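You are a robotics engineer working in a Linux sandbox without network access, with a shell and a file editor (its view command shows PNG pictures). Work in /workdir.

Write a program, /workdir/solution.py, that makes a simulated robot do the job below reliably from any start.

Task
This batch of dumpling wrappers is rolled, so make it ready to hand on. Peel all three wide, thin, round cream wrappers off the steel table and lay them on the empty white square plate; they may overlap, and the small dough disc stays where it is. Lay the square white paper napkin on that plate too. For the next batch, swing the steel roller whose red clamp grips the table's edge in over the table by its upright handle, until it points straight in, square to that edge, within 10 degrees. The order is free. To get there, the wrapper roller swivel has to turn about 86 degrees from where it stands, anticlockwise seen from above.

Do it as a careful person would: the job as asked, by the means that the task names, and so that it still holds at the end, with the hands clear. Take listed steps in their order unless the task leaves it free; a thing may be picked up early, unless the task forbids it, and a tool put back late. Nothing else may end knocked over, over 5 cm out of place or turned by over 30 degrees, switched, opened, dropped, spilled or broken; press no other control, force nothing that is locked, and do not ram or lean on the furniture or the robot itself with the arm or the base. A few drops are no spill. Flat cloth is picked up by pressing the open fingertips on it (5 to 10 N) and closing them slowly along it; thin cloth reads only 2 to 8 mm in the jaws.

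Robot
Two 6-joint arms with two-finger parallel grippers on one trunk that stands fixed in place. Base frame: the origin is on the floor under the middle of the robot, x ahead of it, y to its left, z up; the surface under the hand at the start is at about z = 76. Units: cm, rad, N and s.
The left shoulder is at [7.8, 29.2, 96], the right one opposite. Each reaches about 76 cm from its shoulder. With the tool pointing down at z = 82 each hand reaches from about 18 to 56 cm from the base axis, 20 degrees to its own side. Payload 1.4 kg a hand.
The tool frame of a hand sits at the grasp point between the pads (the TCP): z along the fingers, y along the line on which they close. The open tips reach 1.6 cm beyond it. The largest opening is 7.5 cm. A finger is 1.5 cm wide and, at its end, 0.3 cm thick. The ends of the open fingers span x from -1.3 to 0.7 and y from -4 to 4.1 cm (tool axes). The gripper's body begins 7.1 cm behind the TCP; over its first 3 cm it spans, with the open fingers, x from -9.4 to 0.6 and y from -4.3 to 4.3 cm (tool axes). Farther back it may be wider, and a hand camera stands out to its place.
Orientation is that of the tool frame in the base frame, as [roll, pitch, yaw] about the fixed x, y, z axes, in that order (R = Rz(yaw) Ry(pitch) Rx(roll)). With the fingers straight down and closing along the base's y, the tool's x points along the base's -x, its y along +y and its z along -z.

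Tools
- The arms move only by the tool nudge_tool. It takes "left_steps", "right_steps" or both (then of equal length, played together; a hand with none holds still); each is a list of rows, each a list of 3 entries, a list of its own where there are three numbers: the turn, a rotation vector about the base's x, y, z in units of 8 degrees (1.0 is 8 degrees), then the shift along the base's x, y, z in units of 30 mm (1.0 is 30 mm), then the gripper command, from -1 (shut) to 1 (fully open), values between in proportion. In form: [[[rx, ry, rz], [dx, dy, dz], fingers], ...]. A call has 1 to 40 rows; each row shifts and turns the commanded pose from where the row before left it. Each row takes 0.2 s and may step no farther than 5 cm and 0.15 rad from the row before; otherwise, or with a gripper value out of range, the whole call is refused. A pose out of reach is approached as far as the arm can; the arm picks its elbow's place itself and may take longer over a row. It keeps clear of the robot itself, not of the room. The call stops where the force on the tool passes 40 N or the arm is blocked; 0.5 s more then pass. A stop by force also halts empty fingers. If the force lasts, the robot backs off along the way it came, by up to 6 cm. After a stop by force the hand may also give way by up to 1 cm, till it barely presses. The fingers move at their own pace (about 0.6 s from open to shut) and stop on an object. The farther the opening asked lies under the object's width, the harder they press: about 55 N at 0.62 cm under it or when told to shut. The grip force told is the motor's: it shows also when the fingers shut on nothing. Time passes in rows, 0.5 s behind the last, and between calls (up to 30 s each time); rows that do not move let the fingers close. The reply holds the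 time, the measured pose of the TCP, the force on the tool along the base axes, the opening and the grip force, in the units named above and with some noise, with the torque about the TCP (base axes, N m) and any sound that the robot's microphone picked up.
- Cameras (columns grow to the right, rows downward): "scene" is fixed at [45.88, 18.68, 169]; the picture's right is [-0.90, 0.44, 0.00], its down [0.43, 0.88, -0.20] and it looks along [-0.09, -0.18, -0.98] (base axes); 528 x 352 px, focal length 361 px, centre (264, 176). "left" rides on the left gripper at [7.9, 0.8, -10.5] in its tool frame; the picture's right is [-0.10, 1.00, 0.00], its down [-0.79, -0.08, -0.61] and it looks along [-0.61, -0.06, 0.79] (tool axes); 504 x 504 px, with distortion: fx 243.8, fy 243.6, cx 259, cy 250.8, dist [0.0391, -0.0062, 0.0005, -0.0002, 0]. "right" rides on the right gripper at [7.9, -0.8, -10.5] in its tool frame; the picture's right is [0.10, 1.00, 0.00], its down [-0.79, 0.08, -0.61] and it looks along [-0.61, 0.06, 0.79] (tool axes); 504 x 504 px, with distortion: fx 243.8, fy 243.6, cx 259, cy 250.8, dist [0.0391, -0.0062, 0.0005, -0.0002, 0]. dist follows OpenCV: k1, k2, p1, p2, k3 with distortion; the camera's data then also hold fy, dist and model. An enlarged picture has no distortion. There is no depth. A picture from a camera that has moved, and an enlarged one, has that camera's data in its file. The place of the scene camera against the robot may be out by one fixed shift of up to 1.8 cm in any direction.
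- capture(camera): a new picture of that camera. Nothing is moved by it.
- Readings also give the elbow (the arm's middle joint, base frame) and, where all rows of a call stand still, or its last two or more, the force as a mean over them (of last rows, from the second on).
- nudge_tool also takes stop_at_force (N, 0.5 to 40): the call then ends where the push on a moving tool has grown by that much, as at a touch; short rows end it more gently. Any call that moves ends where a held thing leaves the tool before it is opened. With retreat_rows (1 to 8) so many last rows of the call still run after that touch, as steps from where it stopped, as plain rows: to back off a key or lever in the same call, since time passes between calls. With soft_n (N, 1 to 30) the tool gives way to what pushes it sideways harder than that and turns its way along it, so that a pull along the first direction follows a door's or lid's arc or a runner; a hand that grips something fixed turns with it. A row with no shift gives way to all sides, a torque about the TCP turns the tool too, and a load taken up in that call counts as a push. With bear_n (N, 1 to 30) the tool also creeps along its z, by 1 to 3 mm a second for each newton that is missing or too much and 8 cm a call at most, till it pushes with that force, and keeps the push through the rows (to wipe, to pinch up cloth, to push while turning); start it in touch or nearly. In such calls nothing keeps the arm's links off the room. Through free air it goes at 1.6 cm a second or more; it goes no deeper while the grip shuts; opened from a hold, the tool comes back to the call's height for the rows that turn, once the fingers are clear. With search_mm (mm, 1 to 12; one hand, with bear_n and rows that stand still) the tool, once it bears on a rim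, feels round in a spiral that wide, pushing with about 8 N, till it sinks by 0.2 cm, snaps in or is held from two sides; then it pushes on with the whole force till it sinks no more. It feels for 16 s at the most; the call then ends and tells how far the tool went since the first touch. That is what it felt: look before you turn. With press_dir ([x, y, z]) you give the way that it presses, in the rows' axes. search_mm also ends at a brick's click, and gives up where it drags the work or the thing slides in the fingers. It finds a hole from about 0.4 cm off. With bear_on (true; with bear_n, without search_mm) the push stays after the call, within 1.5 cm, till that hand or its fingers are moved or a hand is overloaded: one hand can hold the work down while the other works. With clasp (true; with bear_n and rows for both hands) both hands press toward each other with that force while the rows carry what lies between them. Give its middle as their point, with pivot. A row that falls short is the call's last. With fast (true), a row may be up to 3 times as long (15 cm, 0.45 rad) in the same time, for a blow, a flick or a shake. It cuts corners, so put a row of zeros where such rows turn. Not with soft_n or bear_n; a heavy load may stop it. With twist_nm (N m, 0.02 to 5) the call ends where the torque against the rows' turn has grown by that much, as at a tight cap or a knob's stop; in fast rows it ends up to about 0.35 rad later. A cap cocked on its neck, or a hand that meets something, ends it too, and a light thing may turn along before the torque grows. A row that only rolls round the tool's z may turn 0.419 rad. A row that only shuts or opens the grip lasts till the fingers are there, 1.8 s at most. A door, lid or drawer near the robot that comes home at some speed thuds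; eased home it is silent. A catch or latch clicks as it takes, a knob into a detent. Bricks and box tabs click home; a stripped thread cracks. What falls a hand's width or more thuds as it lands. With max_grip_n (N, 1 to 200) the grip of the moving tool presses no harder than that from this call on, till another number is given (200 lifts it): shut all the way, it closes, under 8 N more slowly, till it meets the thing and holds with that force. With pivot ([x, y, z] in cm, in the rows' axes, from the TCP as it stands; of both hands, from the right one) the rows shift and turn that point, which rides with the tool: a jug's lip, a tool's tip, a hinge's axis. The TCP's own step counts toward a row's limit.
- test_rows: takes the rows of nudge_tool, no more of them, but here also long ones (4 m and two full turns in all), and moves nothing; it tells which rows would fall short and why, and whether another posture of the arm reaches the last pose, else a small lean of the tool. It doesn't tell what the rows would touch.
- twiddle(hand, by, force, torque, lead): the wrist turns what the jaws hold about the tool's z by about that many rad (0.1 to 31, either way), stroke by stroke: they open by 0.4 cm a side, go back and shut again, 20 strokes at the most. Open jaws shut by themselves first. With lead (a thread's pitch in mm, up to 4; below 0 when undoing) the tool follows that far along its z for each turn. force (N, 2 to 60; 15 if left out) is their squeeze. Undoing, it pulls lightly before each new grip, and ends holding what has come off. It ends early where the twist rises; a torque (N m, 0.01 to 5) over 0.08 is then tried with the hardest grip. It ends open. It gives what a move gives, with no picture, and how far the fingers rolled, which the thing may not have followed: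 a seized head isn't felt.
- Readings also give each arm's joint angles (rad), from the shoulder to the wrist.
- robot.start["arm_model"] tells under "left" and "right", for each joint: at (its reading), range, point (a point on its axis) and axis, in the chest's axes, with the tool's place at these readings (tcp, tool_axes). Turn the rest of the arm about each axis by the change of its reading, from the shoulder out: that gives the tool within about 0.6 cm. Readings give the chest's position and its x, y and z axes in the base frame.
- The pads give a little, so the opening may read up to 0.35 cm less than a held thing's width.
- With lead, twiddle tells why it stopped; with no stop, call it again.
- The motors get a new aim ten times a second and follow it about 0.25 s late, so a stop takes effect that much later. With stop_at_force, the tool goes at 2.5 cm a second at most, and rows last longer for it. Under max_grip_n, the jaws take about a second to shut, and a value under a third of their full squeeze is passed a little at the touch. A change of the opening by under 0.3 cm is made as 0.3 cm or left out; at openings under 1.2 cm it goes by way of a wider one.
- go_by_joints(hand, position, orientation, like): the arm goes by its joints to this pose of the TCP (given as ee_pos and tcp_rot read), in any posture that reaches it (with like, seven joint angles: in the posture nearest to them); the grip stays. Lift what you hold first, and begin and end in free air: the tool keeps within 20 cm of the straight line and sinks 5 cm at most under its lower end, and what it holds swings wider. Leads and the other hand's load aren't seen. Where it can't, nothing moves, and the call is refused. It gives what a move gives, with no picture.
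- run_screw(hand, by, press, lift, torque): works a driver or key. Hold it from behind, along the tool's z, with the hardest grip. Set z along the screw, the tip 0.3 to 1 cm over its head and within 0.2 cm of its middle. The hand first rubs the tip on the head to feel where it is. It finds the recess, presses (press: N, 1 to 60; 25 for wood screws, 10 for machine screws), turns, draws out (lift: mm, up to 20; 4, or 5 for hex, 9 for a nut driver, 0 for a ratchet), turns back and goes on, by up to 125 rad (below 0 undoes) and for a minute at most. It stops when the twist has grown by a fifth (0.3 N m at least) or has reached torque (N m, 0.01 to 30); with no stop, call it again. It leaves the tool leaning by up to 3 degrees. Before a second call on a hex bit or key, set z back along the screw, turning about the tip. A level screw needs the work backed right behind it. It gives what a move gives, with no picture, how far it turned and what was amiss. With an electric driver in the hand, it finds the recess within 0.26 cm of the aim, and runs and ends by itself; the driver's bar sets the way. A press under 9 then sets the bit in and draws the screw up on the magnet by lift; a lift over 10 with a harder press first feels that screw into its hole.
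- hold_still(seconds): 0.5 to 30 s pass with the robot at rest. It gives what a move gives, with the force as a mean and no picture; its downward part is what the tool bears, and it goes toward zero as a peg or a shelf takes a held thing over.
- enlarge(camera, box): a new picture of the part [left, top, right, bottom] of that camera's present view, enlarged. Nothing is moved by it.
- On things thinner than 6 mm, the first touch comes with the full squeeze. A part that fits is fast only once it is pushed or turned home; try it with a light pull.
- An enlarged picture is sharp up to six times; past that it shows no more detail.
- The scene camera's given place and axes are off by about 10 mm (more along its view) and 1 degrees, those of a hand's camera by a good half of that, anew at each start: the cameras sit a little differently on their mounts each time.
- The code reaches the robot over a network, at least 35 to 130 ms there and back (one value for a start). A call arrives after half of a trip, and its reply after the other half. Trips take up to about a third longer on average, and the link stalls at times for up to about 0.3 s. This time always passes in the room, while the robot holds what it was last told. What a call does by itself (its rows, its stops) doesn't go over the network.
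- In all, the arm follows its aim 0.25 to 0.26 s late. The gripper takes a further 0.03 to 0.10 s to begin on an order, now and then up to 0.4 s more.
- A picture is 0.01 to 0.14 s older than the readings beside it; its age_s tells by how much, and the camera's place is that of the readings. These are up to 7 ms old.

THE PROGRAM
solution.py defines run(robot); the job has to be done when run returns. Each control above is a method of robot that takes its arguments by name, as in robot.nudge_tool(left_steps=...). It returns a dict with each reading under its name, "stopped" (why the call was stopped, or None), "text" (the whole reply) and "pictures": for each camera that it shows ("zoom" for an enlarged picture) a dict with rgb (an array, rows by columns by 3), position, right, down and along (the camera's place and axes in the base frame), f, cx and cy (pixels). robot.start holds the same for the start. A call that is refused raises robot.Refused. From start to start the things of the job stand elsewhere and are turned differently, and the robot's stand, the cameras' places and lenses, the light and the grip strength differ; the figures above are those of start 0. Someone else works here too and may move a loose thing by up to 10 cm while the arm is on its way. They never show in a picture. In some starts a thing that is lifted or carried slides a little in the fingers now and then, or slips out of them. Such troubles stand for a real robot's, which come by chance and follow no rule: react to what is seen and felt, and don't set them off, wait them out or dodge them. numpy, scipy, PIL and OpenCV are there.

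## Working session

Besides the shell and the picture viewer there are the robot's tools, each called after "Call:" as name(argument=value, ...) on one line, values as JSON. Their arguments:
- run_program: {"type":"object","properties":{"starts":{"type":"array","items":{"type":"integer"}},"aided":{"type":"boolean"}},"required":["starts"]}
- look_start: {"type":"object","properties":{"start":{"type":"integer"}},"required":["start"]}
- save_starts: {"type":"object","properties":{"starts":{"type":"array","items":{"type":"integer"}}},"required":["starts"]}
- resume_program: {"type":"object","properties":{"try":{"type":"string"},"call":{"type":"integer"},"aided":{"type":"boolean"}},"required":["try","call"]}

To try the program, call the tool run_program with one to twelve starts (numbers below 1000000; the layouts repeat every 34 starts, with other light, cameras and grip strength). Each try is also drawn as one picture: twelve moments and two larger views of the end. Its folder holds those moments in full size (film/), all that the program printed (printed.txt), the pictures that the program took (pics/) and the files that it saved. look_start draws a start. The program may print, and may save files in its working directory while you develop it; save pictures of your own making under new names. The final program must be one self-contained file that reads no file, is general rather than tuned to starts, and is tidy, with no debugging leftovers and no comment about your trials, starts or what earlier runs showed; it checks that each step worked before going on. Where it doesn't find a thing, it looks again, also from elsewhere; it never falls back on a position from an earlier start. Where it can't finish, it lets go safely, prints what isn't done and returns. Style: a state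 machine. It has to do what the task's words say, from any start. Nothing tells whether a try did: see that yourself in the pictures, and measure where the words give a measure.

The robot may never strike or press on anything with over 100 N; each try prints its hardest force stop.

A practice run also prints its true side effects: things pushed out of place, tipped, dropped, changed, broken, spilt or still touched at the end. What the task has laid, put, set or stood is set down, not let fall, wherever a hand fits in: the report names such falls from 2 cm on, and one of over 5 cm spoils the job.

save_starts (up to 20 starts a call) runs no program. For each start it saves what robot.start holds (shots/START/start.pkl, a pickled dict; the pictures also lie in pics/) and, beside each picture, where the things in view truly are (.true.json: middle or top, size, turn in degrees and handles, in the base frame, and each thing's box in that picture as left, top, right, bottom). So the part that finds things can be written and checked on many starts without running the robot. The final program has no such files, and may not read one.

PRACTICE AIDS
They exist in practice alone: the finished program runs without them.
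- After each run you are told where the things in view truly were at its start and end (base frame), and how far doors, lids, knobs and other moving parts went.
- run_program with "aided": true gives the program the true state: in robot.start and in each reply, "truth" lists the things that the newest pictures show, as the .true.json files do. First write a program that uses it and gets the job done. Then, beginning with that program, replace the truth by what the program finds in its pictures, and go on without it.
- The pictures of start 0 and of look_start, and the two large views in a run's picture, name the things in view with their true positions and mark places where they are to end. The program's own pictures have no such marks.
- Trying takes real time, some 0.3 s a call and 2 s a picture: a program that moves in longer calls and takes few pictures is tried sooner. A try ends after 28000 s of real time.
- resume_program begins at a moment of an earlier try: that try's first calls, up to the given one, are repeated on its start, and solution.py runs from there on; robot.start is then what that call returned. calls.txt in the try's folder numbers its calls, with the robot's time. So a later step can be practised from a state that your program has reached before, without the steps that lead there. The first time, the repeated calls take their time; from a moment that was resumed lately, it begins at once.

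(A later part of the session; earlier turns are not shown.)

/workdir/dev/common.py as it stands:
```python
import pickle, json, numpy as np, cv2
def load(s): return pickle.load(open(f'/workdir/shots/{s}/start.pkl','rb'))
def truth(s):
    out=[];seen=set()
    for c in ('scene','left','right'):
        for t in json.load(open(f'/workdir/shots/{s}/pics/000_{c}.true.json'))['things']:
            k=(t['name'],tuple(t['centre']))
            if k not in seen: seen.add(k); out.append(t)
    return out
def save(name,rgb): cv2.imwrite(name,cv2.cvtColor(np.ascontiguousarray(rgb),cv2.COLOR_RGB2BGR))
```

View /workdir/dev/m0.png

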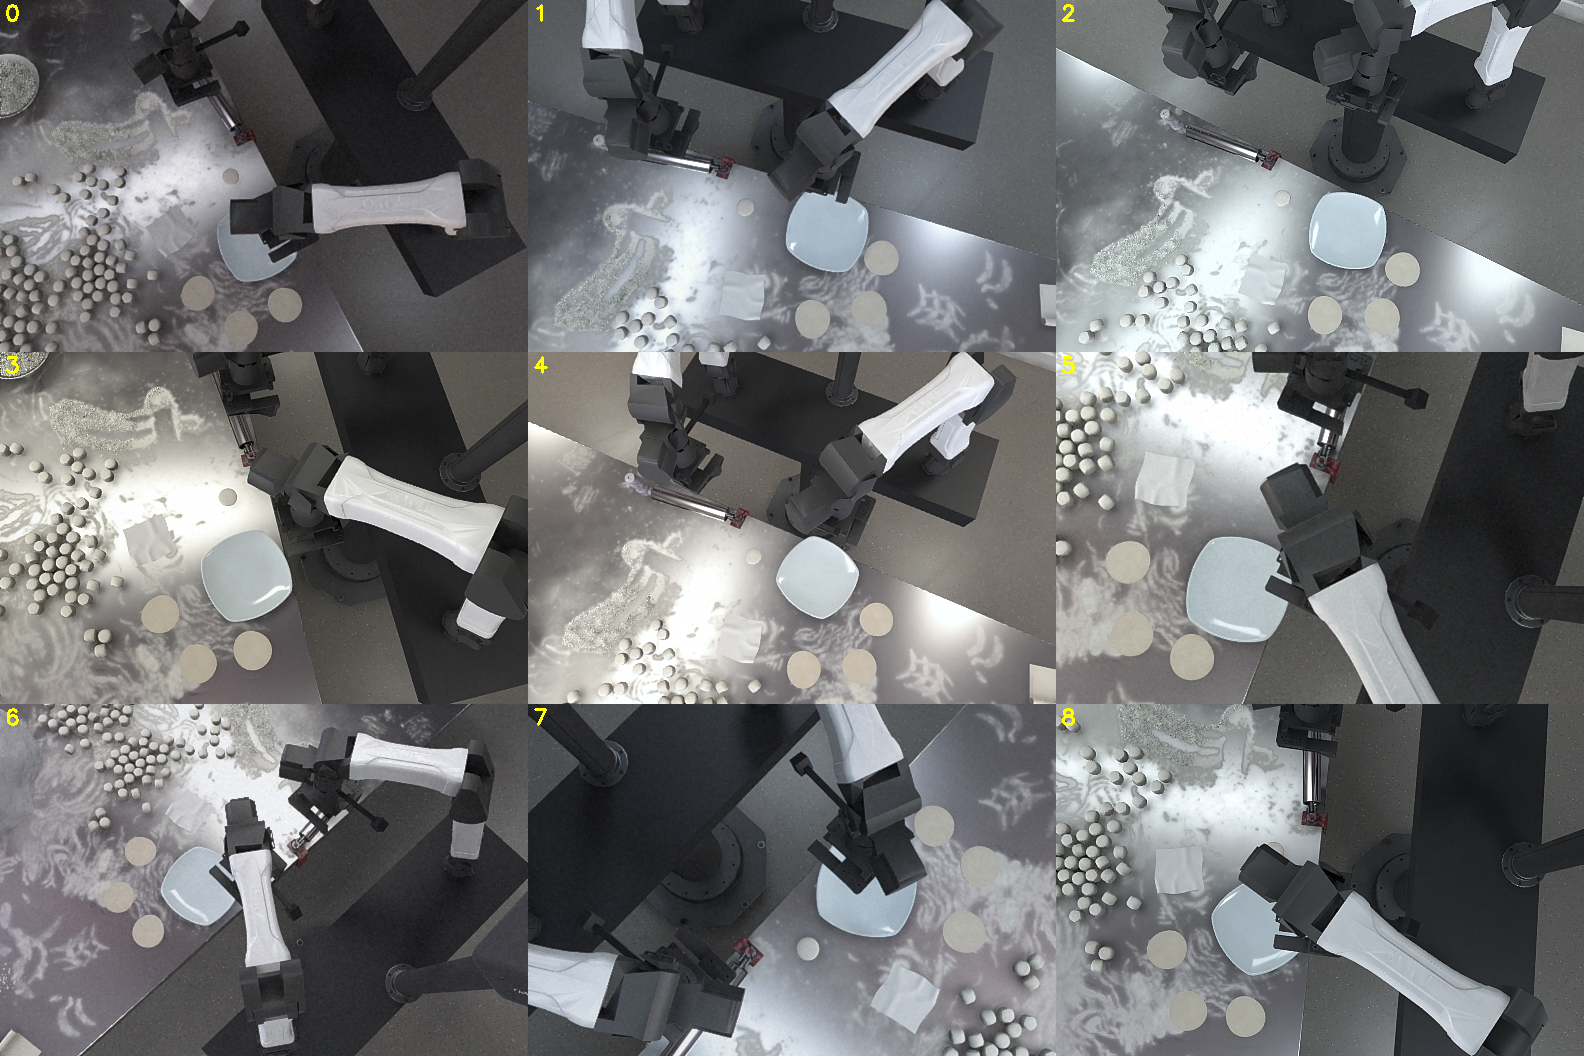

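```bash
cd /workdir/dev && python3 -c "
from common import *
for s in range(34):
    d=load(s);T=truth(s)
    g=lambda n:[t for t in T if t['name']==n]
    print(s,'W',[t['centre'][:2] for t in g('finished dumpling wrapper')],'P',[(t['centre'][:2],t['yaw']) for t in g('plate of wrappers')],'N',[t['centre'][:2] for t in g('paper napkin')],'R',[(t['pivot'][:2],t['axis'][:2]) for t in g('wrapper roller')], 'cam',d['pictures']['scene']['position'].round(),round(d['pictures']['scene']['f']))
print(set(t['name'] for s in range(34) for t in truth(s)))
"
```

```text
0 W [[59.0, 31.0], [47.0, 31.0], [65.0, 19.0]] P [([46.2, 14.0], -4.0)] N [[65.0, 2.0]] R [([37.6, -11.6], [0.11, -0.99])] cam [ 46.  19. 169.] 361
1 W [[59.0, 31.0], [47.0, 31.0], [65.0, 19.0]] P [([44.4, 16.6], 177.0)] N [[65.0, 2.0]] R [([37.6, -11.6], [0.11, -0.99])] cam [ 53.  10. 168.] 369
2 W [[64.0, 31.0], [52.0, 31.0], [70.0, 19.0]] P [([49.7, 14.9], -165.0)] N [[70.0, 2.0]] R [([42.6, -11.6], [0.11, -0.99])] cam [ 67.  18. 166.] 354
3 W [[59.0, 26.0], [47.0, 26.0], [65.0, 14.0]] P [([44.7, 10.0], 103.0)] N [[65.0, -3.0]] R [([37.6, -16.6], [0.11, -0.99])] cam [ 43.  19. 167.] 402
4 W [[59.0, 31.0], [47.0, 31.0], [65.0, 19.0]] P [([43.3, 13.4], -105.0)] N [[65.0, 2.0]] R [([37.6, -11.6], [0.11, -0.99])] cam [ 61.  14. 166.] 357
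5 W [[59.0, 31.0], [47.0, 31.0], [65.0, 19.0]] P [([43.3, 16.1], -174.0)] N [[65.0, 2.0]] R [([37.6, -11.6], [0.11, -0.99])] cam [ 31.  11. 169.] 484
6 W [[59.0, 36.0], [47.0, 36.0], [65.0, 24.0]] P [([46.4, 18.3], -169.0)] N [[65.0, 7.0]] R [([37.6, -6.6], [0.11, -0.99])] cam [ 14.  27. 202.] 484
7 W [[59.0, 36.0], [47.0, 36.0], [65.0, 24.0]] P [([45.2, 17.4], 118.0)] N [[65.0, 7.0]] R [([37.6, -6.6], [0.11, -0.99])] cam [ 43.  -3. 168.] 484
8 W [[59.0, 36.0], [47.0, 36.0], [65.0, 24.0]] P [([45.7, 16.8], -140.0)] N [[65.0, 7.0]] R [([37.6, -6.6], [0.11, -0.99])] cam [ 34.  16. 170.] 446
9 W [[64.0, 36.0], [52.0, 36.0], [70.0, 24.0]] P [([50.5, 19.1], 98.0)] N [[70.0, 7.0]] R [([42.6, -6.6], [0.11, -0.99])] cam [ 55.  12. 169.] 389
10 W [[59.0, 26.0], [47.0, 26.0], [65.0, 14.0]] P [([47.7, 9.0], 2.0)] N [[65.0, -3.0]] R [([37.6, -16.6], [0.11, -0.99])] cam [ 22.  -5. 166.] 441
11 W [[59.0, 31.0], [47.0, 31.0], [65.0, 19.0]] P [([43.7, 14.3], 84.0)] N [[65.0, 2.0]] R [([37.6, -11.6], [0.11, -0.99])] cam [ 51.  16. 169.] 341
12 W [[54.0, 31.0], [42.0, 31.0], [60.0, 19.0]] P [([38.6, 15.5], 13.0)] N [[60.0, 2.0]] R [([32.6, -11.6], [0.11, -0.99])] cam [ 57.  11. 166.] 359
13 W [[59.0, 31.0], [47.0, 31.0], [65.0, 19.0]] P [([46.2, 13.2], 70.0)] N [[65.0, 2.0]] R [([37.6, -11.6], [0.11, -0.99])] cam [ 25.  11. 169.] 484
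14 W [[59.0, 26.0], [47.0, 26.0], [65.0, 14.0]] P [([44.3, 7.7], -75.0)] N [[65.0, -3.0]] R [([37.6, -16.6], [0.11, -0.99])] cam [ 61.  20. 163.] 342
15 W [[59.0, 31.0], [47.0, 31.0], [65.0, 19.0]] P [([46.7, 15.0], -85.0)] N [[65.0, 2.0]] R [([37.6, -11.6], [0.11, -0.99])] cam [ 60. -10. 165.] 484
16 W [[59.0, 36.0], [47.0, 36.0], [65.0, 24.0]] P [([46.3, 18.3], 89.0)] N [[65.0, 7.0]] R [([37.6, -6.6], [0.11, -0.99])] cam [ 37.   5. 169.] 450
17 W [[54.0, 31.0], [42.0, 31.0], [60.0, 19.0]] P [([40.5, 9.4], 7.0)] N [[60.0, 2.0]] R [([32.6, -11.6], [0.11, -0.99])] cam [ 58.  25. 163.] 335
18 W [[19.8, 70.7], [11.3, 62.2], [32.5, 66.5]] P [([22.9, 49.4], -139.0)] N [[44.5, 54.5]] R [([34.8, 25.4], [0.78, -0.63])] cam [ 38.  41. 169.] 478
19 W [[64.0, 31.0], [52.0, 31.0], [70.0, 19.0]] P [([48.8, 11.0], -68.0)] N [[70.0, 2.0]] R [([42.6, -11.6], [0.11, -0.99])] cam [ 48.  29. 166.] 404
20 W [[59.0, 26.0], [47.0, 26.0], [65.0, 14.0]] P [([48.4, 10.8], 6.0)] N [[65.0, -3.0]] R [([37.6, -16.6], [0.11, -0.99])] cam [ 56.   0. 167.] 422
21 W [[54.0, 31.0], [42.0, 31.0], [60.0, 19.0]] P [([38.6, 14.0], -167.0)] N [[60.0, 2.0]] R [([32.6, -11.6], [0.11, -0.99])] cam [ 28.  13. 170.] 452
22 W [[59.0, 31.0], [47.0, 31.0], [65.0, 19.0]] P [([45.5, 14.0], 163.0)] N [[65.0, 2.0]] R [([37.6, -11.6], [0.11, -0.99])] cam [ 50.   7. 169.] 396
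23 W [[23.3, 67.2], [14.8, 58.7], [36.0, 62.9]] P [([25.5, 41.4], -129.0)] N [[48.1, 51.0]] R [([38.3, 21.9], [0.78, -0.63])] cam [ 56.  30. 163.] 484
24 W [[19.8, 70.7], [11.3, 62.2], [32.5, 66.5]] P [([23.1, 47.6], 20.0)] N [[44.5, 54.5]] R [([34.8, 25.4], [0.78, -0.63])] cam [ 43.  47. 168.] 457
25 W [[59.0, 36.0], [47.0, 36.0], [65.0, 24.0]] P [([46.5, 18.3], 86.0)] N [[65.0, 7.0]] R [([37.6, -6.6], [0.11, -0.99])] cam [ 55.  27. 167.] 339
26 W [[59.0, 31.0], [47.0, 31.0], [65.0, 19.0]] P [([43.7, 13.4], -104.0)] N [[65.0, 2.0]] R [([37.6, -11.6], [0.11, -0.99])] cam [ 41. -20. 167.] 484
27 W [[23.3, 60.1], [14.8, 51.6], [36.1, 55.9]] P [([26.6, 33.4], 139.0)] N [[48.1, 43.9]] R [([38.3, 14.8], [0.78, -0.63])] cam [ 33.  27. 204.] 484
28 W [[59.0, 31.0], [47.0, 31.0], [65.0, 19.0]] P [([43.6, 11.7], 4.0)] N [[65.0, 2.0]] R [([37.6, -11.6], [0.11, -0.99])] cam [ 48.   7. 169.] 394
29 W [[59.0, 31.0], [47.0, 31.0], [65.0, 19.0]] P [([43.3, 13.9], -100.0)] N [[65.0, 2.0]] R [([37.6, -11.6], [0.11, -0.99])] cam [ 58.  29. 163.] 339
30 W [[59.0, 31.0], [47.0, 31.0], [65.0, 19.0]] P [([44.6, 9.7], 90.0)] N [[65.0, 2.0]] R [([37.6, -11.6], [0.11, -0.99])] cam [ 50.  31. 165.] 369
31 W [[59.0, 36.0], [47.0, 36.0], [65.0, 24.0]] P [([45.0, 20.3], 95.0)] N [[65.0, 7.0]] R [([37.6, -6.6], [0.11, -0.99])] cam [ 65.  19. 165.] 355
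32 W [[64.0, 31.0], [52.0, 31.0], [70.0, 19.0]] P [([49.9, 12.9], -99.0)] N [[70.0, 2.0]] R [([42.6, -11.6], [0.11, -0.99])] cam [ 57.   9. 168.] 366
33 W [[54.0, 31.0], [42.0, 31.0], [60.0, 19.0]] P [([43.4, 14.9], -86.0)] N [[60.0, 2.0]] R [([32.6, -11.6], [0.11, -0.99])] cam [ 39.  25. 168.] 390
{'dough piece', 'dough disc', 'wrapper roller swivel', 'wrapper roller handle', 'finished dumpling wrapper', 'paper napkin', 'plate of wrappers', 'wrapper roller'}
```

View /workdir/dev/m9.png

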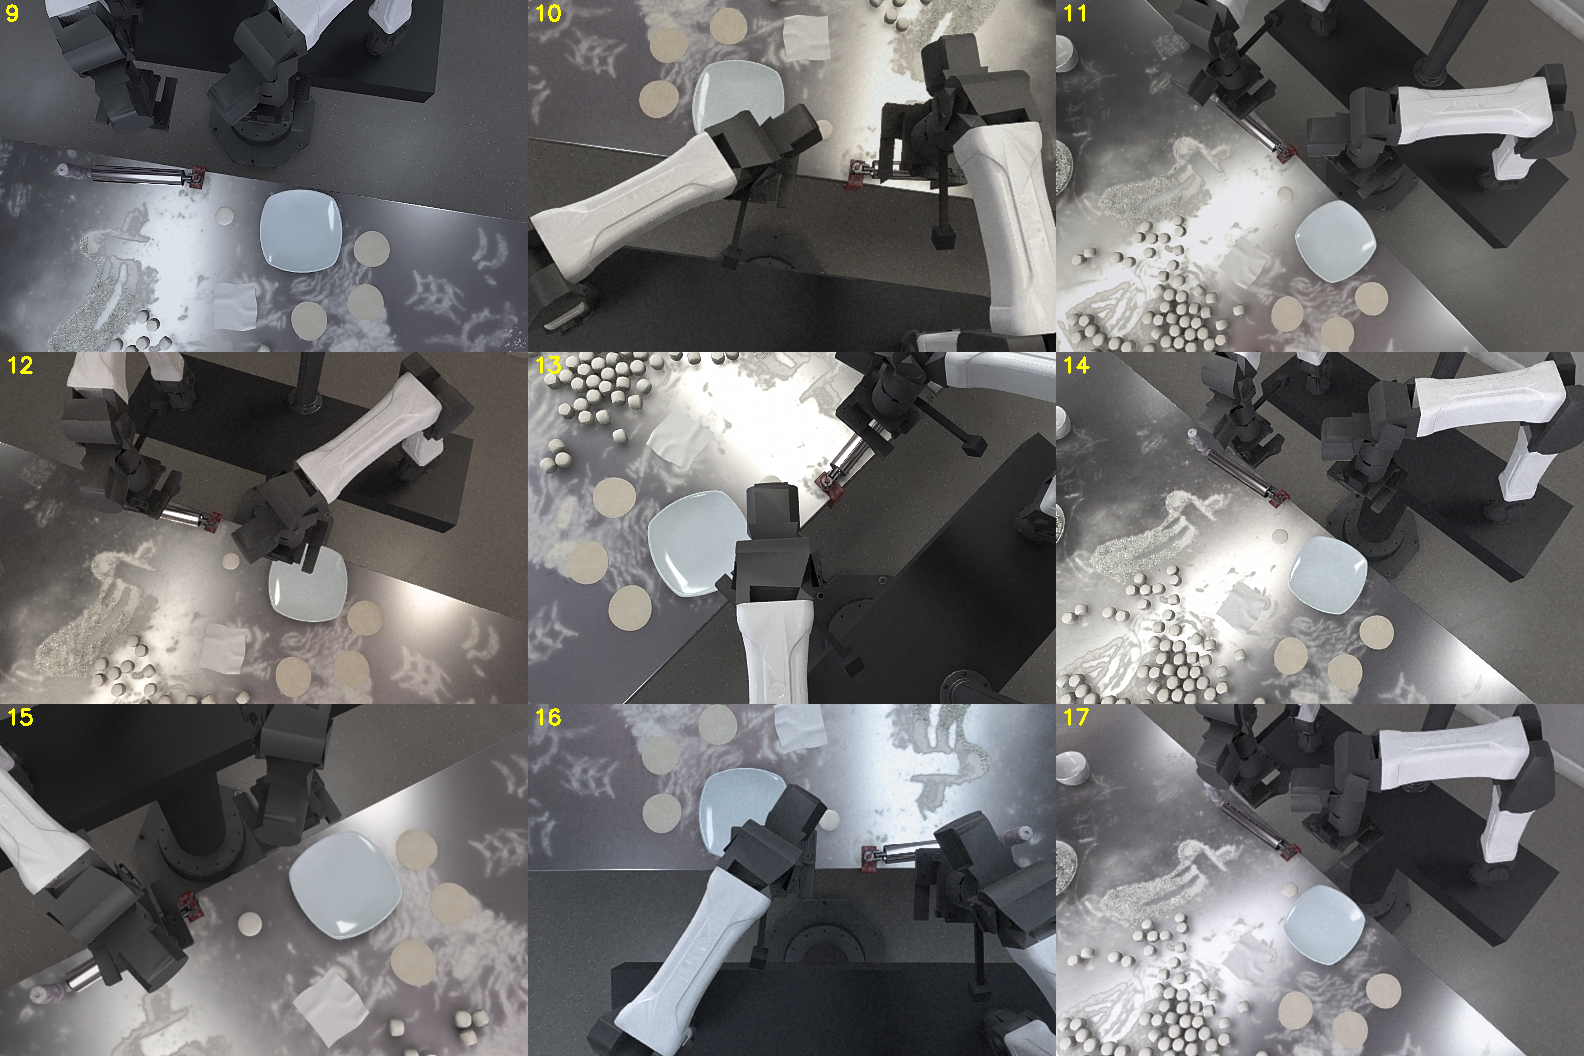

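View /workdir/dev/m18.png

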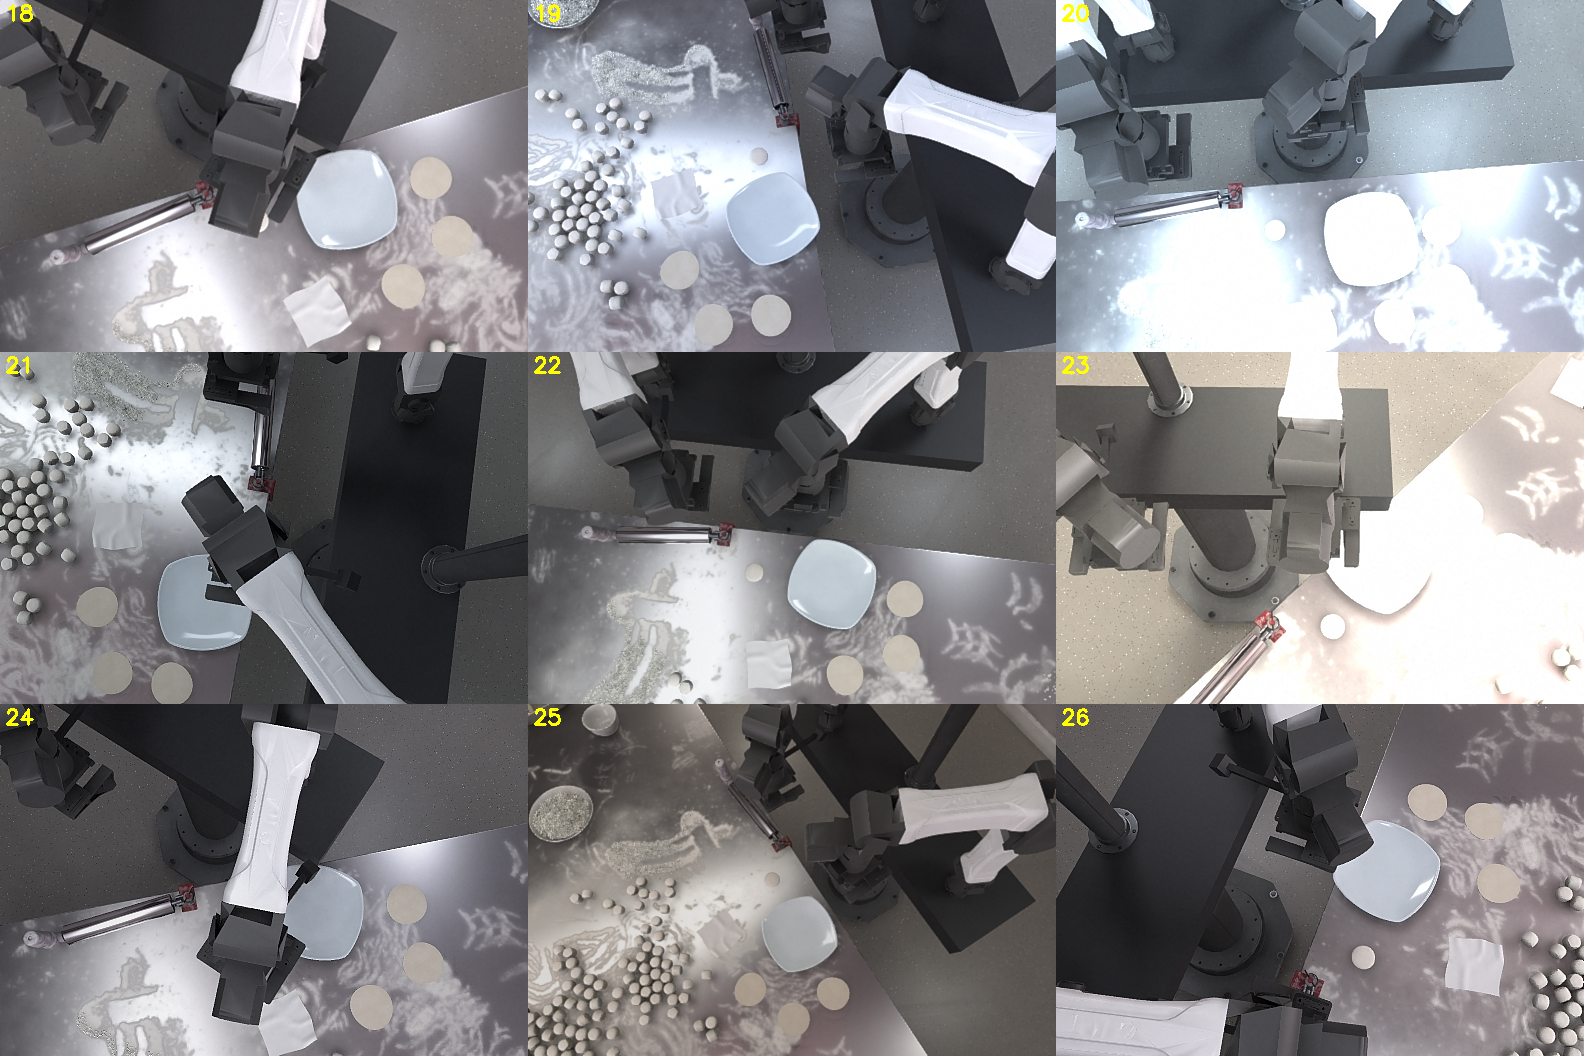

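View /workdir/dev/m27.png

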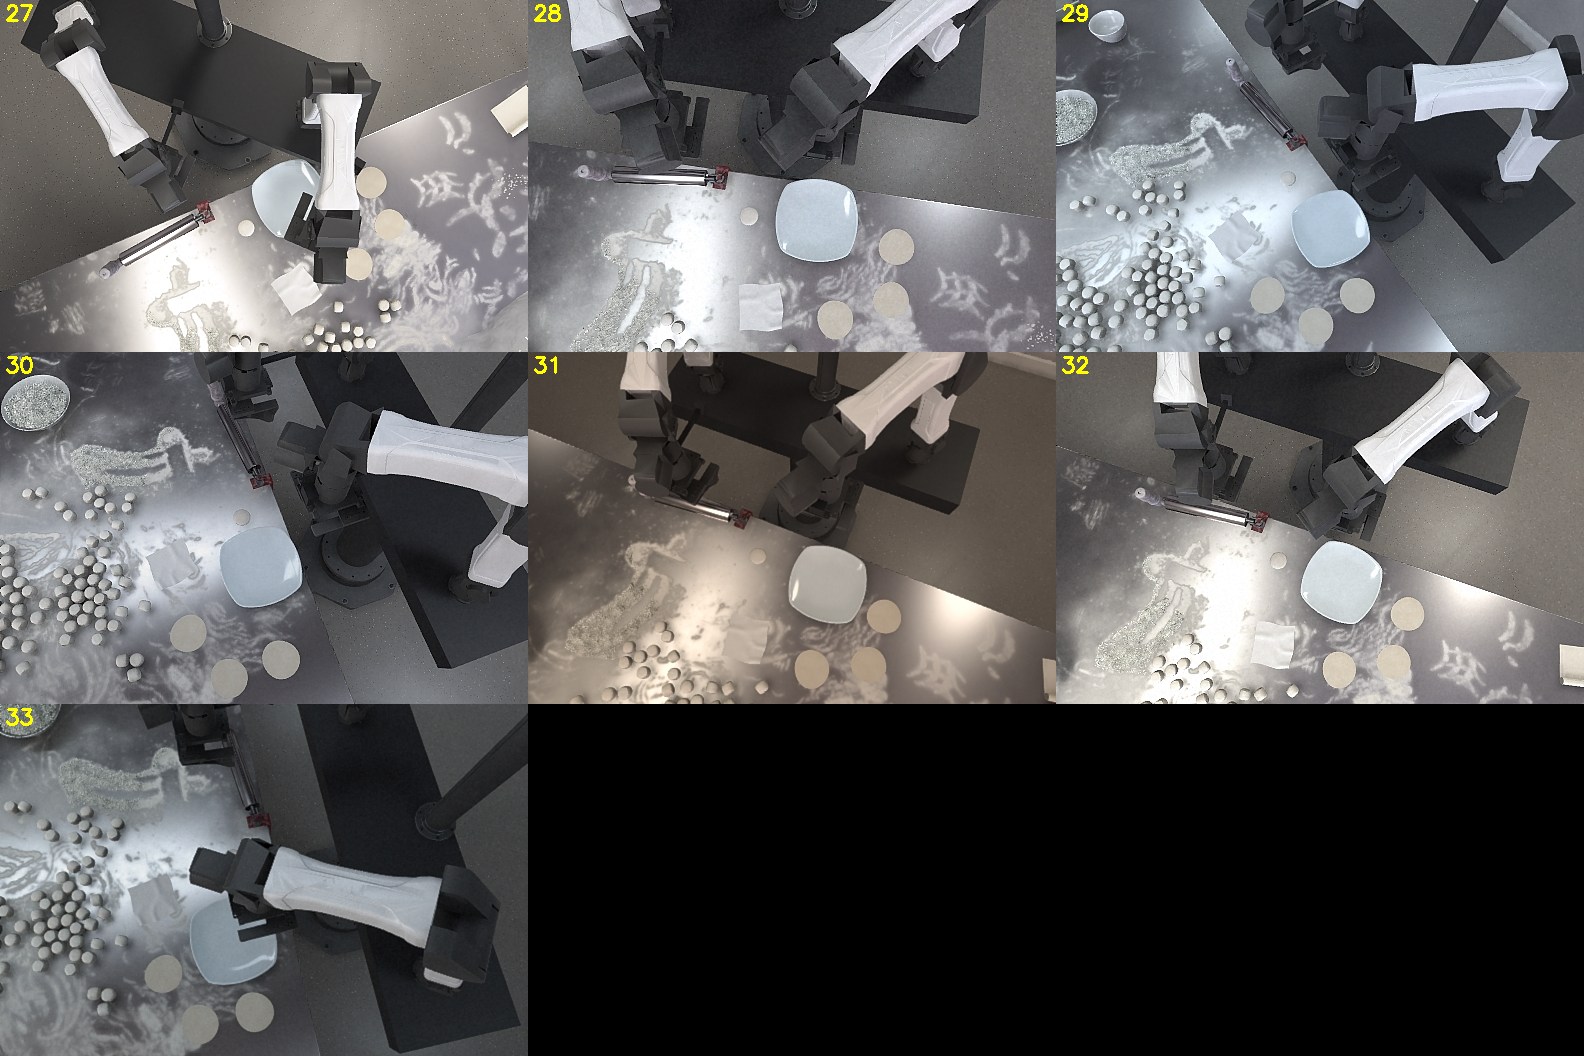

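```bash
cd /workdir/dev && python3 -c "
from common import *
rows=[]
for c in ('left','right'):
    ims=[]
    for s in (20,23,31):
        im=load(s)['pictures'][c]['rgb'].copy(); cv2.putText(im,str(s)+c,(5,20),0,0.7,(255,255,0),2); ims.append(im)
    rows.append(np.hstack(ims))
save('h.png',np.vstack(rows))
for s in range(34):
    d=load(s)
    print(s,d['left_ee_pos'],d['left_tcp_rot'],d['right_ee_pos'],d['right_tcp_rot'],[ (round(float((p['rgb'].min(2)>250).mean()),2),int(np.median(p['rgb']))) for p in d['pictures'].values()], d['pictures']['left']['f'],d['pictures']['left']['rgb'].shape[:2])
"
```

```text
0 [36.39, 14.26, 93.59] [3.14, -0.017, 3.136] [39.31, -22.95, 93.71] [3.135, 0.0, 3.141] [(0.0, 72), (0.02, 73), (0.01, 69)] 243.8 (504, 504)
1 [31.82, 10.42, 93.79] [3.14, 0.009, 3.14] [33.42, -20.79, 93.71] [3.135, -0.004, 3.14] [(0.0, 103), (0.0, 71), (0.01, 81)] 243.8 (504, 504)
2 [26.1, 7.59, 101.45] [-3.133, -0.003, 3.138] [32.8, -21.84, 99.64] [3.136, 0.0, 3.142] [(0.0, 118), (0.01, 93), (0.0, 87)] 243.8 (504, 504)
3 [26.97, 3.79, 93.79] [-3.13, 0.002, 3.137] [32.31, -22.62, 93.69] [3.135, 0.002, 3.14] [(0.02, 104), (0.01, 78), (0.02, 81)] 243.8 (504, 504)
4 [31.53, 11.5, 99.19] [3.138, 0.009, 3.142] [32.92, -21.19, 93.67] [3.138, -0.016, -3.138] [(0.03, 126), (0.0, 92), (0.0, 84)] 243.8 (504, 504)
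5 [26.33, 7.5, 101.4] [3.14, 0.009, 3.138] [35.39, -17.43, 93.74] [3.135, 0.001, 3.14] [(0.02, 91), (0.0, 68), (0.03, 82)] 243.8 (504, 504)
6 [31.28, 11.33, 99.53] [-3.136, -0.002, 3.136] [31.42, -11.1, 99.05] [3.133, 0.0, -3.14] [(0.0, 92), (0.0, 90), (0.0, 85)] 243.8 (504, 504)
7 [35.43, 17.5, 93.76] [3.136, 0.004, 3.14] [29.91, -14.8, 96.54] [3.133, 0.002, 3.14] [(0.0, 90), (0.0, 78), (0.0, 95)] 243.8 (504, 504)
8 [30.64, 13.63, 99.41] [3.14, 0.009, -3.142] [34.49, -19.01, 93.68] [3.135, -0.002, -3.142] [(0.0, 95), (0.02, 69), (0.0, 69)] 243.8 (504, 504)
9 [26.01, 8.59, 99.03] [-3.14, 0.005, 3.14] [29.77, -14.96, 97.25] [3.136, -0.002, 3.14] [(0.0, 86), (0.01, 87), (0.04, 98)] 243.8 (504, 504)
10 [27.31, 1.64, 93.81] [-3.14, 0.009, 3.138] [33.0, -21.66, 100.21] [3.138, 0.004, 3.14] [(0.0, 85), (0.02, 89), (0.0, 82)] 243.8 (504, 504)
11 [26.52, 6.23, 100.3] [-3.129, 0.002, 3.14] [33.39, -21.1, 99.34] [3.131, 0.007, -3.141] [(0.0, 96), (0.0, 74), (0.02, 77)] 243.8 (504, 504)
12 [32.3, 8.06, 93.79] [-3.131, 0.0, 3.138] [33.61, -20.38, 97.29] [3.137, -0.005, -3.14] [(0.0, 89), (0.02, 77), (0.01, 82)] 243.8 (504, 504)
13 [25.85, 9.13, 99.23] [3.136, 0.007, 3.14] [32.71, -21.68, 93.65] [3.14, -0.012, 3.14] [(0.06, 88), (0.04, 95), (0.0, 75)] 243.8 (504, 504)
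14 [26.76, 5.21, 99.78] [3.128, -0.002, 3.138] [32.3, -22.74, 93.69] [3.133, 0.007, 3.138] [(0.02, 103), (0.0, 85), (0.01, 86)] 243.8 (504, 504)
15 [32.34, 7.47, 93.76] [-3.138, -0.005, 3.138] [38.28, -19.39, 93.73] [3.133, 0.002, -3.141] [(0.0, 96), (0.04, 98), (0.05, 93)] 243.8 (504, 504)
16 [31.86, 10.52, 98.04] [3.138, 0.009, 3.14] [29.21, -15.91, 100.15] [3.134, -0.004, 3.142] [(0.0, 88), (0.01, 72), (0.02, 69)] 243.8 (504, 504)
17 [26.79, 4.65, 99.58] [-3.131, -0.002, 3.136] [29.42, -15.76, 101.34] [3.131, 0.002, 3.141] [(0.0, 113), (0.0, 93), (0.02, 80)] 243.8 (504, 504)
18 [25.22, 34.76, 100.43] [3.136, -0.004, 3.131] [26.95, 4.06, 93.84] [3.133, 0.0, -3.14] [(0.03, 120), (0.0, 102), (0.02, 91)] 243.8 (504, 504)
19 [26.84, 4.51, 93.8] [-3.13, 0.0, 3.137] [32.7, -21.96, 93.55] [3.135, 0.0, 3.14] [(0.02, 122), (0.0, 91), (0.01, 98)] 243.8 (504, 504)
20 [26.94, 3.33, 98.53] [3.126, -0.005, 3.138] [31.71, -23.38, 101.38] [3.135, -0.002, 3.141] [(0.23, 181), (0.02, 93), (0.0, 86)] 243.8 (504, 504)
21 [26.32, 6.79, 100.27] [-3.133, -0.002, 3.138] [32.43, -22.35, 99.71] [3.134, 0.0, 3.14] [(0.0, 78), (0.02, 64), (0.0, 53)] 243.8 (504, 504)
22 [26.52, 6.32, 97.25] [-3.133, 0.002, 3.138] [29.03, -16.49, 98.07] [3.137, 0.0, 3.138] [(0.0, 112), (0.03, 93), (0.0, 82)] 243.8 (504, 504)
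23 [26.07, 29.64, 96.11] [3.133, -0.007, -3.14] [27.13, 2.17, 96.83] [3.133, 0.0, -3.138] [(0.26, 192), (0.0, 97), (0.07, 124)] 243.8 (504, 504)
24 [33.8, 43.07, 93.7] [3.134, -0.002, -3.137] [27.1, 2.3, 93.87] [3.133, -0.002, -3.138] [(0.0, 96), (0.0, 99), (0.06, 138)] 243.8 (504, 504)
25 [29.5, 15.4, 101.56] [-3.135, -0.004, 3.14] [31.31, -11.38, 96.85] [3.131, 0.001, -3.142] [(0.0, 94), (0.0, 78), (0.04, 101)] 243.8 (504, 504)
26 [26.69, 5.86, 98.79] [-3.133, 0.003, 3.14] [32.89, -21.77, 99.09] [3.131, 0.003, 3.14] [(0.0, 95), (0.01, 66), (0.03, 85)] 243.8 (504, 504)
27 [26.79, 39.96, 101.16] [3.137, -0.005, 3.135] [26.84, 4.69, 93.83] [3.131, -0.002, -3.138] [(0.03, 130), (0.03, 108), (0.0, 105)] 243.8 (504, 504)
28 [26.12, 7.8, 101.3] [-3.128, 0.002, 3.14] [29.28, -15.99, 101.64] [3.131, 0.004, -3.142] [(0.02, 116), (0.0, 88), (0.0, 90)] 243.8 (504, 504)
29 [31.2, 10.96, 98.2] [-3.14, -0.007, 3.138] [28.02, -18.12, 100.85] [3.133, 0.003, 3.14] [(0.0, 110), (0.05, 103), (0.04, 86)] 243.8 (504, 504)
30 [26.17, 7.58, 97.96] [-3.133, 0.0, 3.138] [32.56, -22.1, 93.66] [3.135, -0.004, 3.14] [(0.0, 101), (0.0, 71), (0.02, 89)] 243.8 (504, 504)
31 [30.84, 12.99, 97.8] [3.14, 0.007, 3.138] [36.06, -15.78, 93.73] [3.135, -0.002, -3.138] [(0.0, 88), (0.0, 52), (0.01, 68)] 243.8 (504, 504)
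32 [32.57, 8.06, 93.79] [-3.135, 0.008, -3.141] [34.52, -19.02, 93.7] [3.135, 0.0, 3.141] [(0.03, 123), (0.02, 87), (0.0, 85)] 243.8 (504, 504)
33 [31.56, 10.78, 93.76] [-3.131, 0.003, 3.14] [36.01, -22.37, 93.68] [3.133, 0.002, 3.142] [(0.0, 73), (0.01, 68), (0.0, 71)] 243.8 (504, 504)
```

View /workdir/dev/h.png

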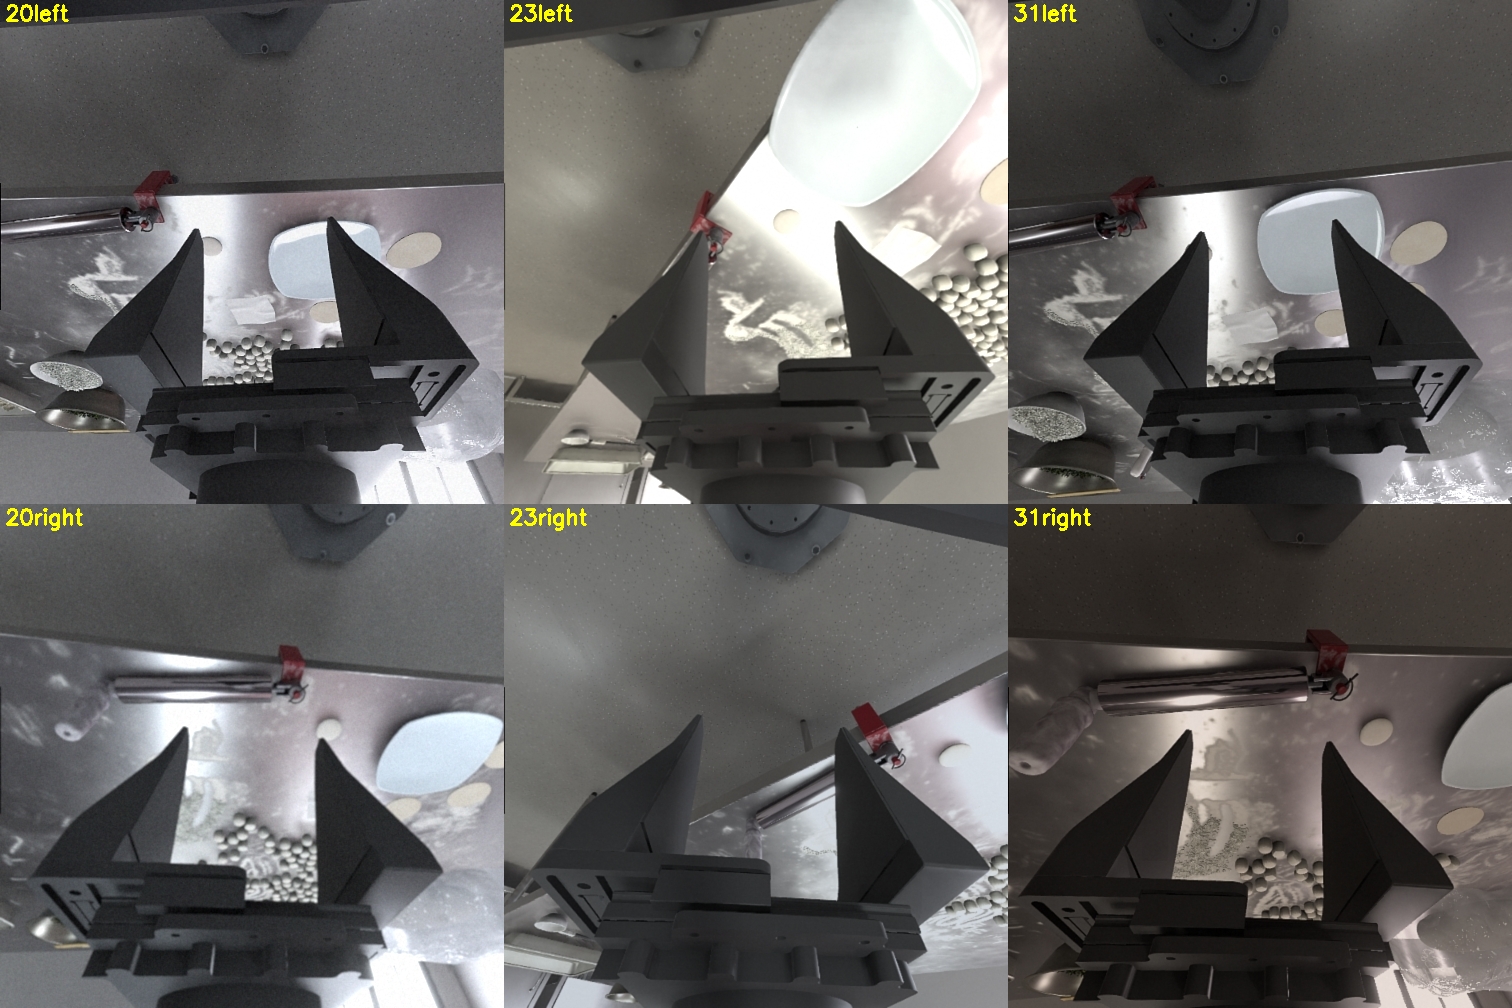

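```bash
cd /workdir/dev && cat > kin.py <<'E'
import numpy as np
from scipy.spatial.transform import Rotation as Rot
def tool_R(heading, tilt):
    c,s,ct,st=np.cos(heading),np.sin(heading),np.cos(tilt),np.sin(tilt)
    return np.array([[-ct*c,-s,st*c],[-ct*s,c,st*s],[-st,0,-ct]])
class Kin:
    def __init__(s,start,hand):
        m=start['arm_model'][hand]; k=[0,1,3,4,5,6]
        C=np.array(start['chest axes']).T; o=np.array(start['chest position'])
        s.q0=np.array(m['at'])[k]; s.lim=np.array(m['range'])[k]
        s.pt=np.array(m['point'])[k]@C.T+o; s.ax=np.array(m['axis'])[k]@C.T
        s.ax/=np.linalg.norm(s.ax,axis=1)[:,None]
        s.p0=C@np.array(m['tcp'])+o; s.R0=Rot.from_matrix(C@np.array(m['tool_axes']).T).as_matrix()
    def fk(s,q):
        R=np.eye(3);t=np.zeros(3);A=[];P=[]
        for a,p,d in zip(s.ax,s.pt,q-s.q0):
            A.append(R@a);P.append(R@p+t)
            Q=Rot.from_rotvec(a*d).as_matrix(); t=t+R@(p-Q@p); R=R@Q
        return R@s.p0+t,R@s.R0,np.array(A),np.array(P)
    def ik(s,p,R,q=None):
        q=s.q0.copy() if q is None else q.copy()
        for i in range(100):
            pp,RR,A,P=s.fk(q)
            e=np.r_[p-pp,20*Rot.from_matrix(R@RR.T).as_rotvec()]
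            if np.linalg.norm(e)<0.02: break
            J=np.vstack([np.cross(A,pp-P).T,20*A.T])
            dq=J.T@np.linalg.solve(J@J.T+1.0*np.eye(6),e)
            q=np.clip(q+dq*min(1,0.3/np.abs(dq).max()),s.lim[:,0],s.lim[:,1])
        return q,np.linalg.norm(e)
E
python3 -c "
from common import *; from kin import *
d=load(0);K=Kin(d,'left')
print(K.fk(K.q0)[0],K.pt)
for th in (-30,-15,0,10,20,30,35,40,45,50,55):
  out=[]
  for z in (77.3,82,90,100):
    best=None;lo=None
    for r in np.arange(10,85,0.5):
        q,e=K.ik(np.array([6+r,30,z]),tool_R(0,np.radians(th)))
        if e<0.1:
            best=(float(r),q.round(2).tolist()); lo=lo or float(r)
    out.append((lo,best[0] if best else None))
    if z==77.3: b=best
  print(th,out,b)
"

```

```text
[36.382854 14.272724 93.57    ] [[  6.006     30.0088    91.91    ]
 [  7.825836  29.188436  96.      ]
 [ 18.254898  24.49635  119.79    ]
 [ 41.172836  14.181766 117.53    ]
 [ 44.662522  12.611068 110.07    ]
 [ 41.002846  14.2318   106.6     ]]
-30 [(10.0, 35.0), (10.0, 33.0), (10.0, 26.5), (None, None)] (35.0, [0.0, 1.25, 0.9, 1.51, 1.57, 0.0])
-15 [(10.0, 42.5), (10.0, 41.0), (10.0, 36.5), (None, None)] (42.5, [0.0, 1.36, 0.54, 1.51, 1.57, 0.0])
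0 [(10.0, 49.0), (10.0, 48.0), (10.0, 45.0), (10.0, 35.5)] (49.0, [0.0, 1.47, 0.24, 1.43, 1.57, 0.0])
10 [(10.0, 53.0), (10.0, 52.5), (10.0, 50.0), (10.0, 43.5)] (53.0, [0.0, 1.38, 0.41, 1.18, 1.57, 0.0])
20 [(13.0, 57.5), (10.0, 56.5), (10.0, 54.5), (10.0, 49.0)] (57.5, [-0.0, 1.47, 0.24, 1.08, 1.57, 0.0])
30 [(17.5, 61.5), (10.0, 61.0), (10.0, 59.0), (10.0, 54.0)] (61.5, [-0.0, 1.4, 0.41, 0.8, 1.57, 0.0])
35 [(20.0, 63.5), (10.0, 63.0), (10.0, 61.0), (10.0, 56.5)] (63.5, [-0.0, 1.41, 0.42, 0.69, 1.57, 0.0])
40 [(22.5, 65.5), (18.5, 65.0), (10.0, 63.5), (10.0, 59.0)] (65.5, [-0.0, 1.44, 0.4, 0.6, 1.57, 0.0])
45 [(24.5, 67.5), (22.0, 67.0), (11.0, 65.5), (10.0, 61.5)] (67.5, [-0.0, 1.52, 0.3, 0.54, 1.57, 0.0])
50 [(26.5, 69.0), (25.0, 69.0), (13.5, 67.5), (10.0, 64.0)] (69.0, [-0.0, 1.48, 0.43, 0.36, 1.57, 0.0])
55 [(28.0, 70.5), (27.0, 70.5), (11.0, 69.5), (10.0, 66.0)] (70.5, [-0.0, 1.49, 0.46, 0.23, 1.57, 0.0])
```

```bash
cd /workdir/dev && cat > lib0.py <<'E'
import numpy as np, cv2
from scipy.spatial.transform import Rotation as Rot
def rpy_R(r): return Rot.from_euler('xyz',r).as_matrix()
class Arm:
    def __init__(s,robot,hand):
        s.robot=robot; s.hand=hand; s.last=robot.start; s.kin=Kin(robot.start,hand)
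        s.cp=s.pos.copy(); s.cR=s.R.copy(); s.g=1.0
    @property
    def pos(s): return np.array(s.last[s.hand+'_ee_pos'],float)
    @property
    def R(s): return rpy_R(s.last[s.hand+'_tcp_rot'])
    @property
    def force(s): return np.array(s.last[s.hand+'_force'],float)
    @property
    def width(s): return s.last[s.hand+'_grip_width']
    def call(s,rows,tag='',**kw):
        s.last=s.robot.nudge_tool(**{s.hand+'_steps':rows},**kw)
        print(tag,'t',s.last['t'],'pos',s.pos,'cmd',s.cp.round(2),'rot err',np.degrees(Rot.from_matrix(s.R@s.cR.T).as_rotvec()).round(1),'F',s.force,'M',s.last[s.hand+'_moment'],'w',s.width,s.last[s.hand+'_grasp_force'],'stop',s.last['stopped'],list(s.last.get('pictures',{})))
        return s.last
    def move(s,p,R=None,g=None,step=2.5,tag='',settle=0,**kw):
        R=s.cR if R is None else R; g=s.g if g is None else g
        d=np.array(p)-s.cp; w=Rot.from_matrix(R@s.cR.T).as_rotvec()
        n=int(max(1,np.ceil(np.linalg.norm(d)/step),np.ceil(np.linalg.norm(w)/0.1)))
        rows=[[(w/n/np.radians(8)).tolist(),(d/n/3).tolist(),g]]*n+[[[0,0,0],[0,0,0],g]]*settle
        s.cp=np.array(p,float); s.cR=R; s.g=g
        return s.call(rows,tag,**kw)
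E
cat > e1.py <<'E'
def run(robot):
    L=Arm(robot,'left')
    T=robot.start['truth']
    print(type(T), T if not isinstance(T,list) else len(T))
    R=tool_R(0,np.radians(20))
    L.move([40,31,92],R,tag='above'); print(L.last['text'])
    L.move([40,31,92],R,tag='still',settle=2)
    L.move([40,31,92],R,tag='still',settle=2)
    L.move([47,31,81],R,g=0.3,tag='above2')
    L.move([47,31,76],R,tag='down',step=0.4,stop_at_force=4); print(L.last['text'])
    L.call([[[0,0,0],[0,0,0],0.3]]*4,tag='bear',bear_n=7); print(L.last['text'])
    L.call([[[0,0,0],[0,0,0],g] for g in np.linspace(0.3,-1,12)]+[[[0,0,0],[0,0,0],-1]]*2,tag='close',bear_n=7); print(L.last['text'])
    L.g=-1; L.cp=L.pos
    L.move(L.pos+[0,0,3],step=0.5,tag='lift')
    L.move(L.cp+[0,0,4],step=1,tag='lift')
    print([t for t in L.last['truth'] if 'dumpling' in t['name']])
    robot.enlarge(camera='scene',box=[220,240,340,352])
    L.move([46,16,L.cp[2]],step=2,tag='carry')
    L.move([46,16,77],step=0.5,tag='lower',stop_at_force=3)
    L.cp=L.pos
    L.move(L.cp,g=0,settle=3,tag='open')
    L.move(L.cp+[-2,0,8],tag='up')
    print([t for t in L.last['truth'] if 'dumpling' in t['name']])
    L.move([35,15,95],tag='up')
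E
cat kin.py lib0.py e1.py > ../solution.py
```

```text
(no output)
```

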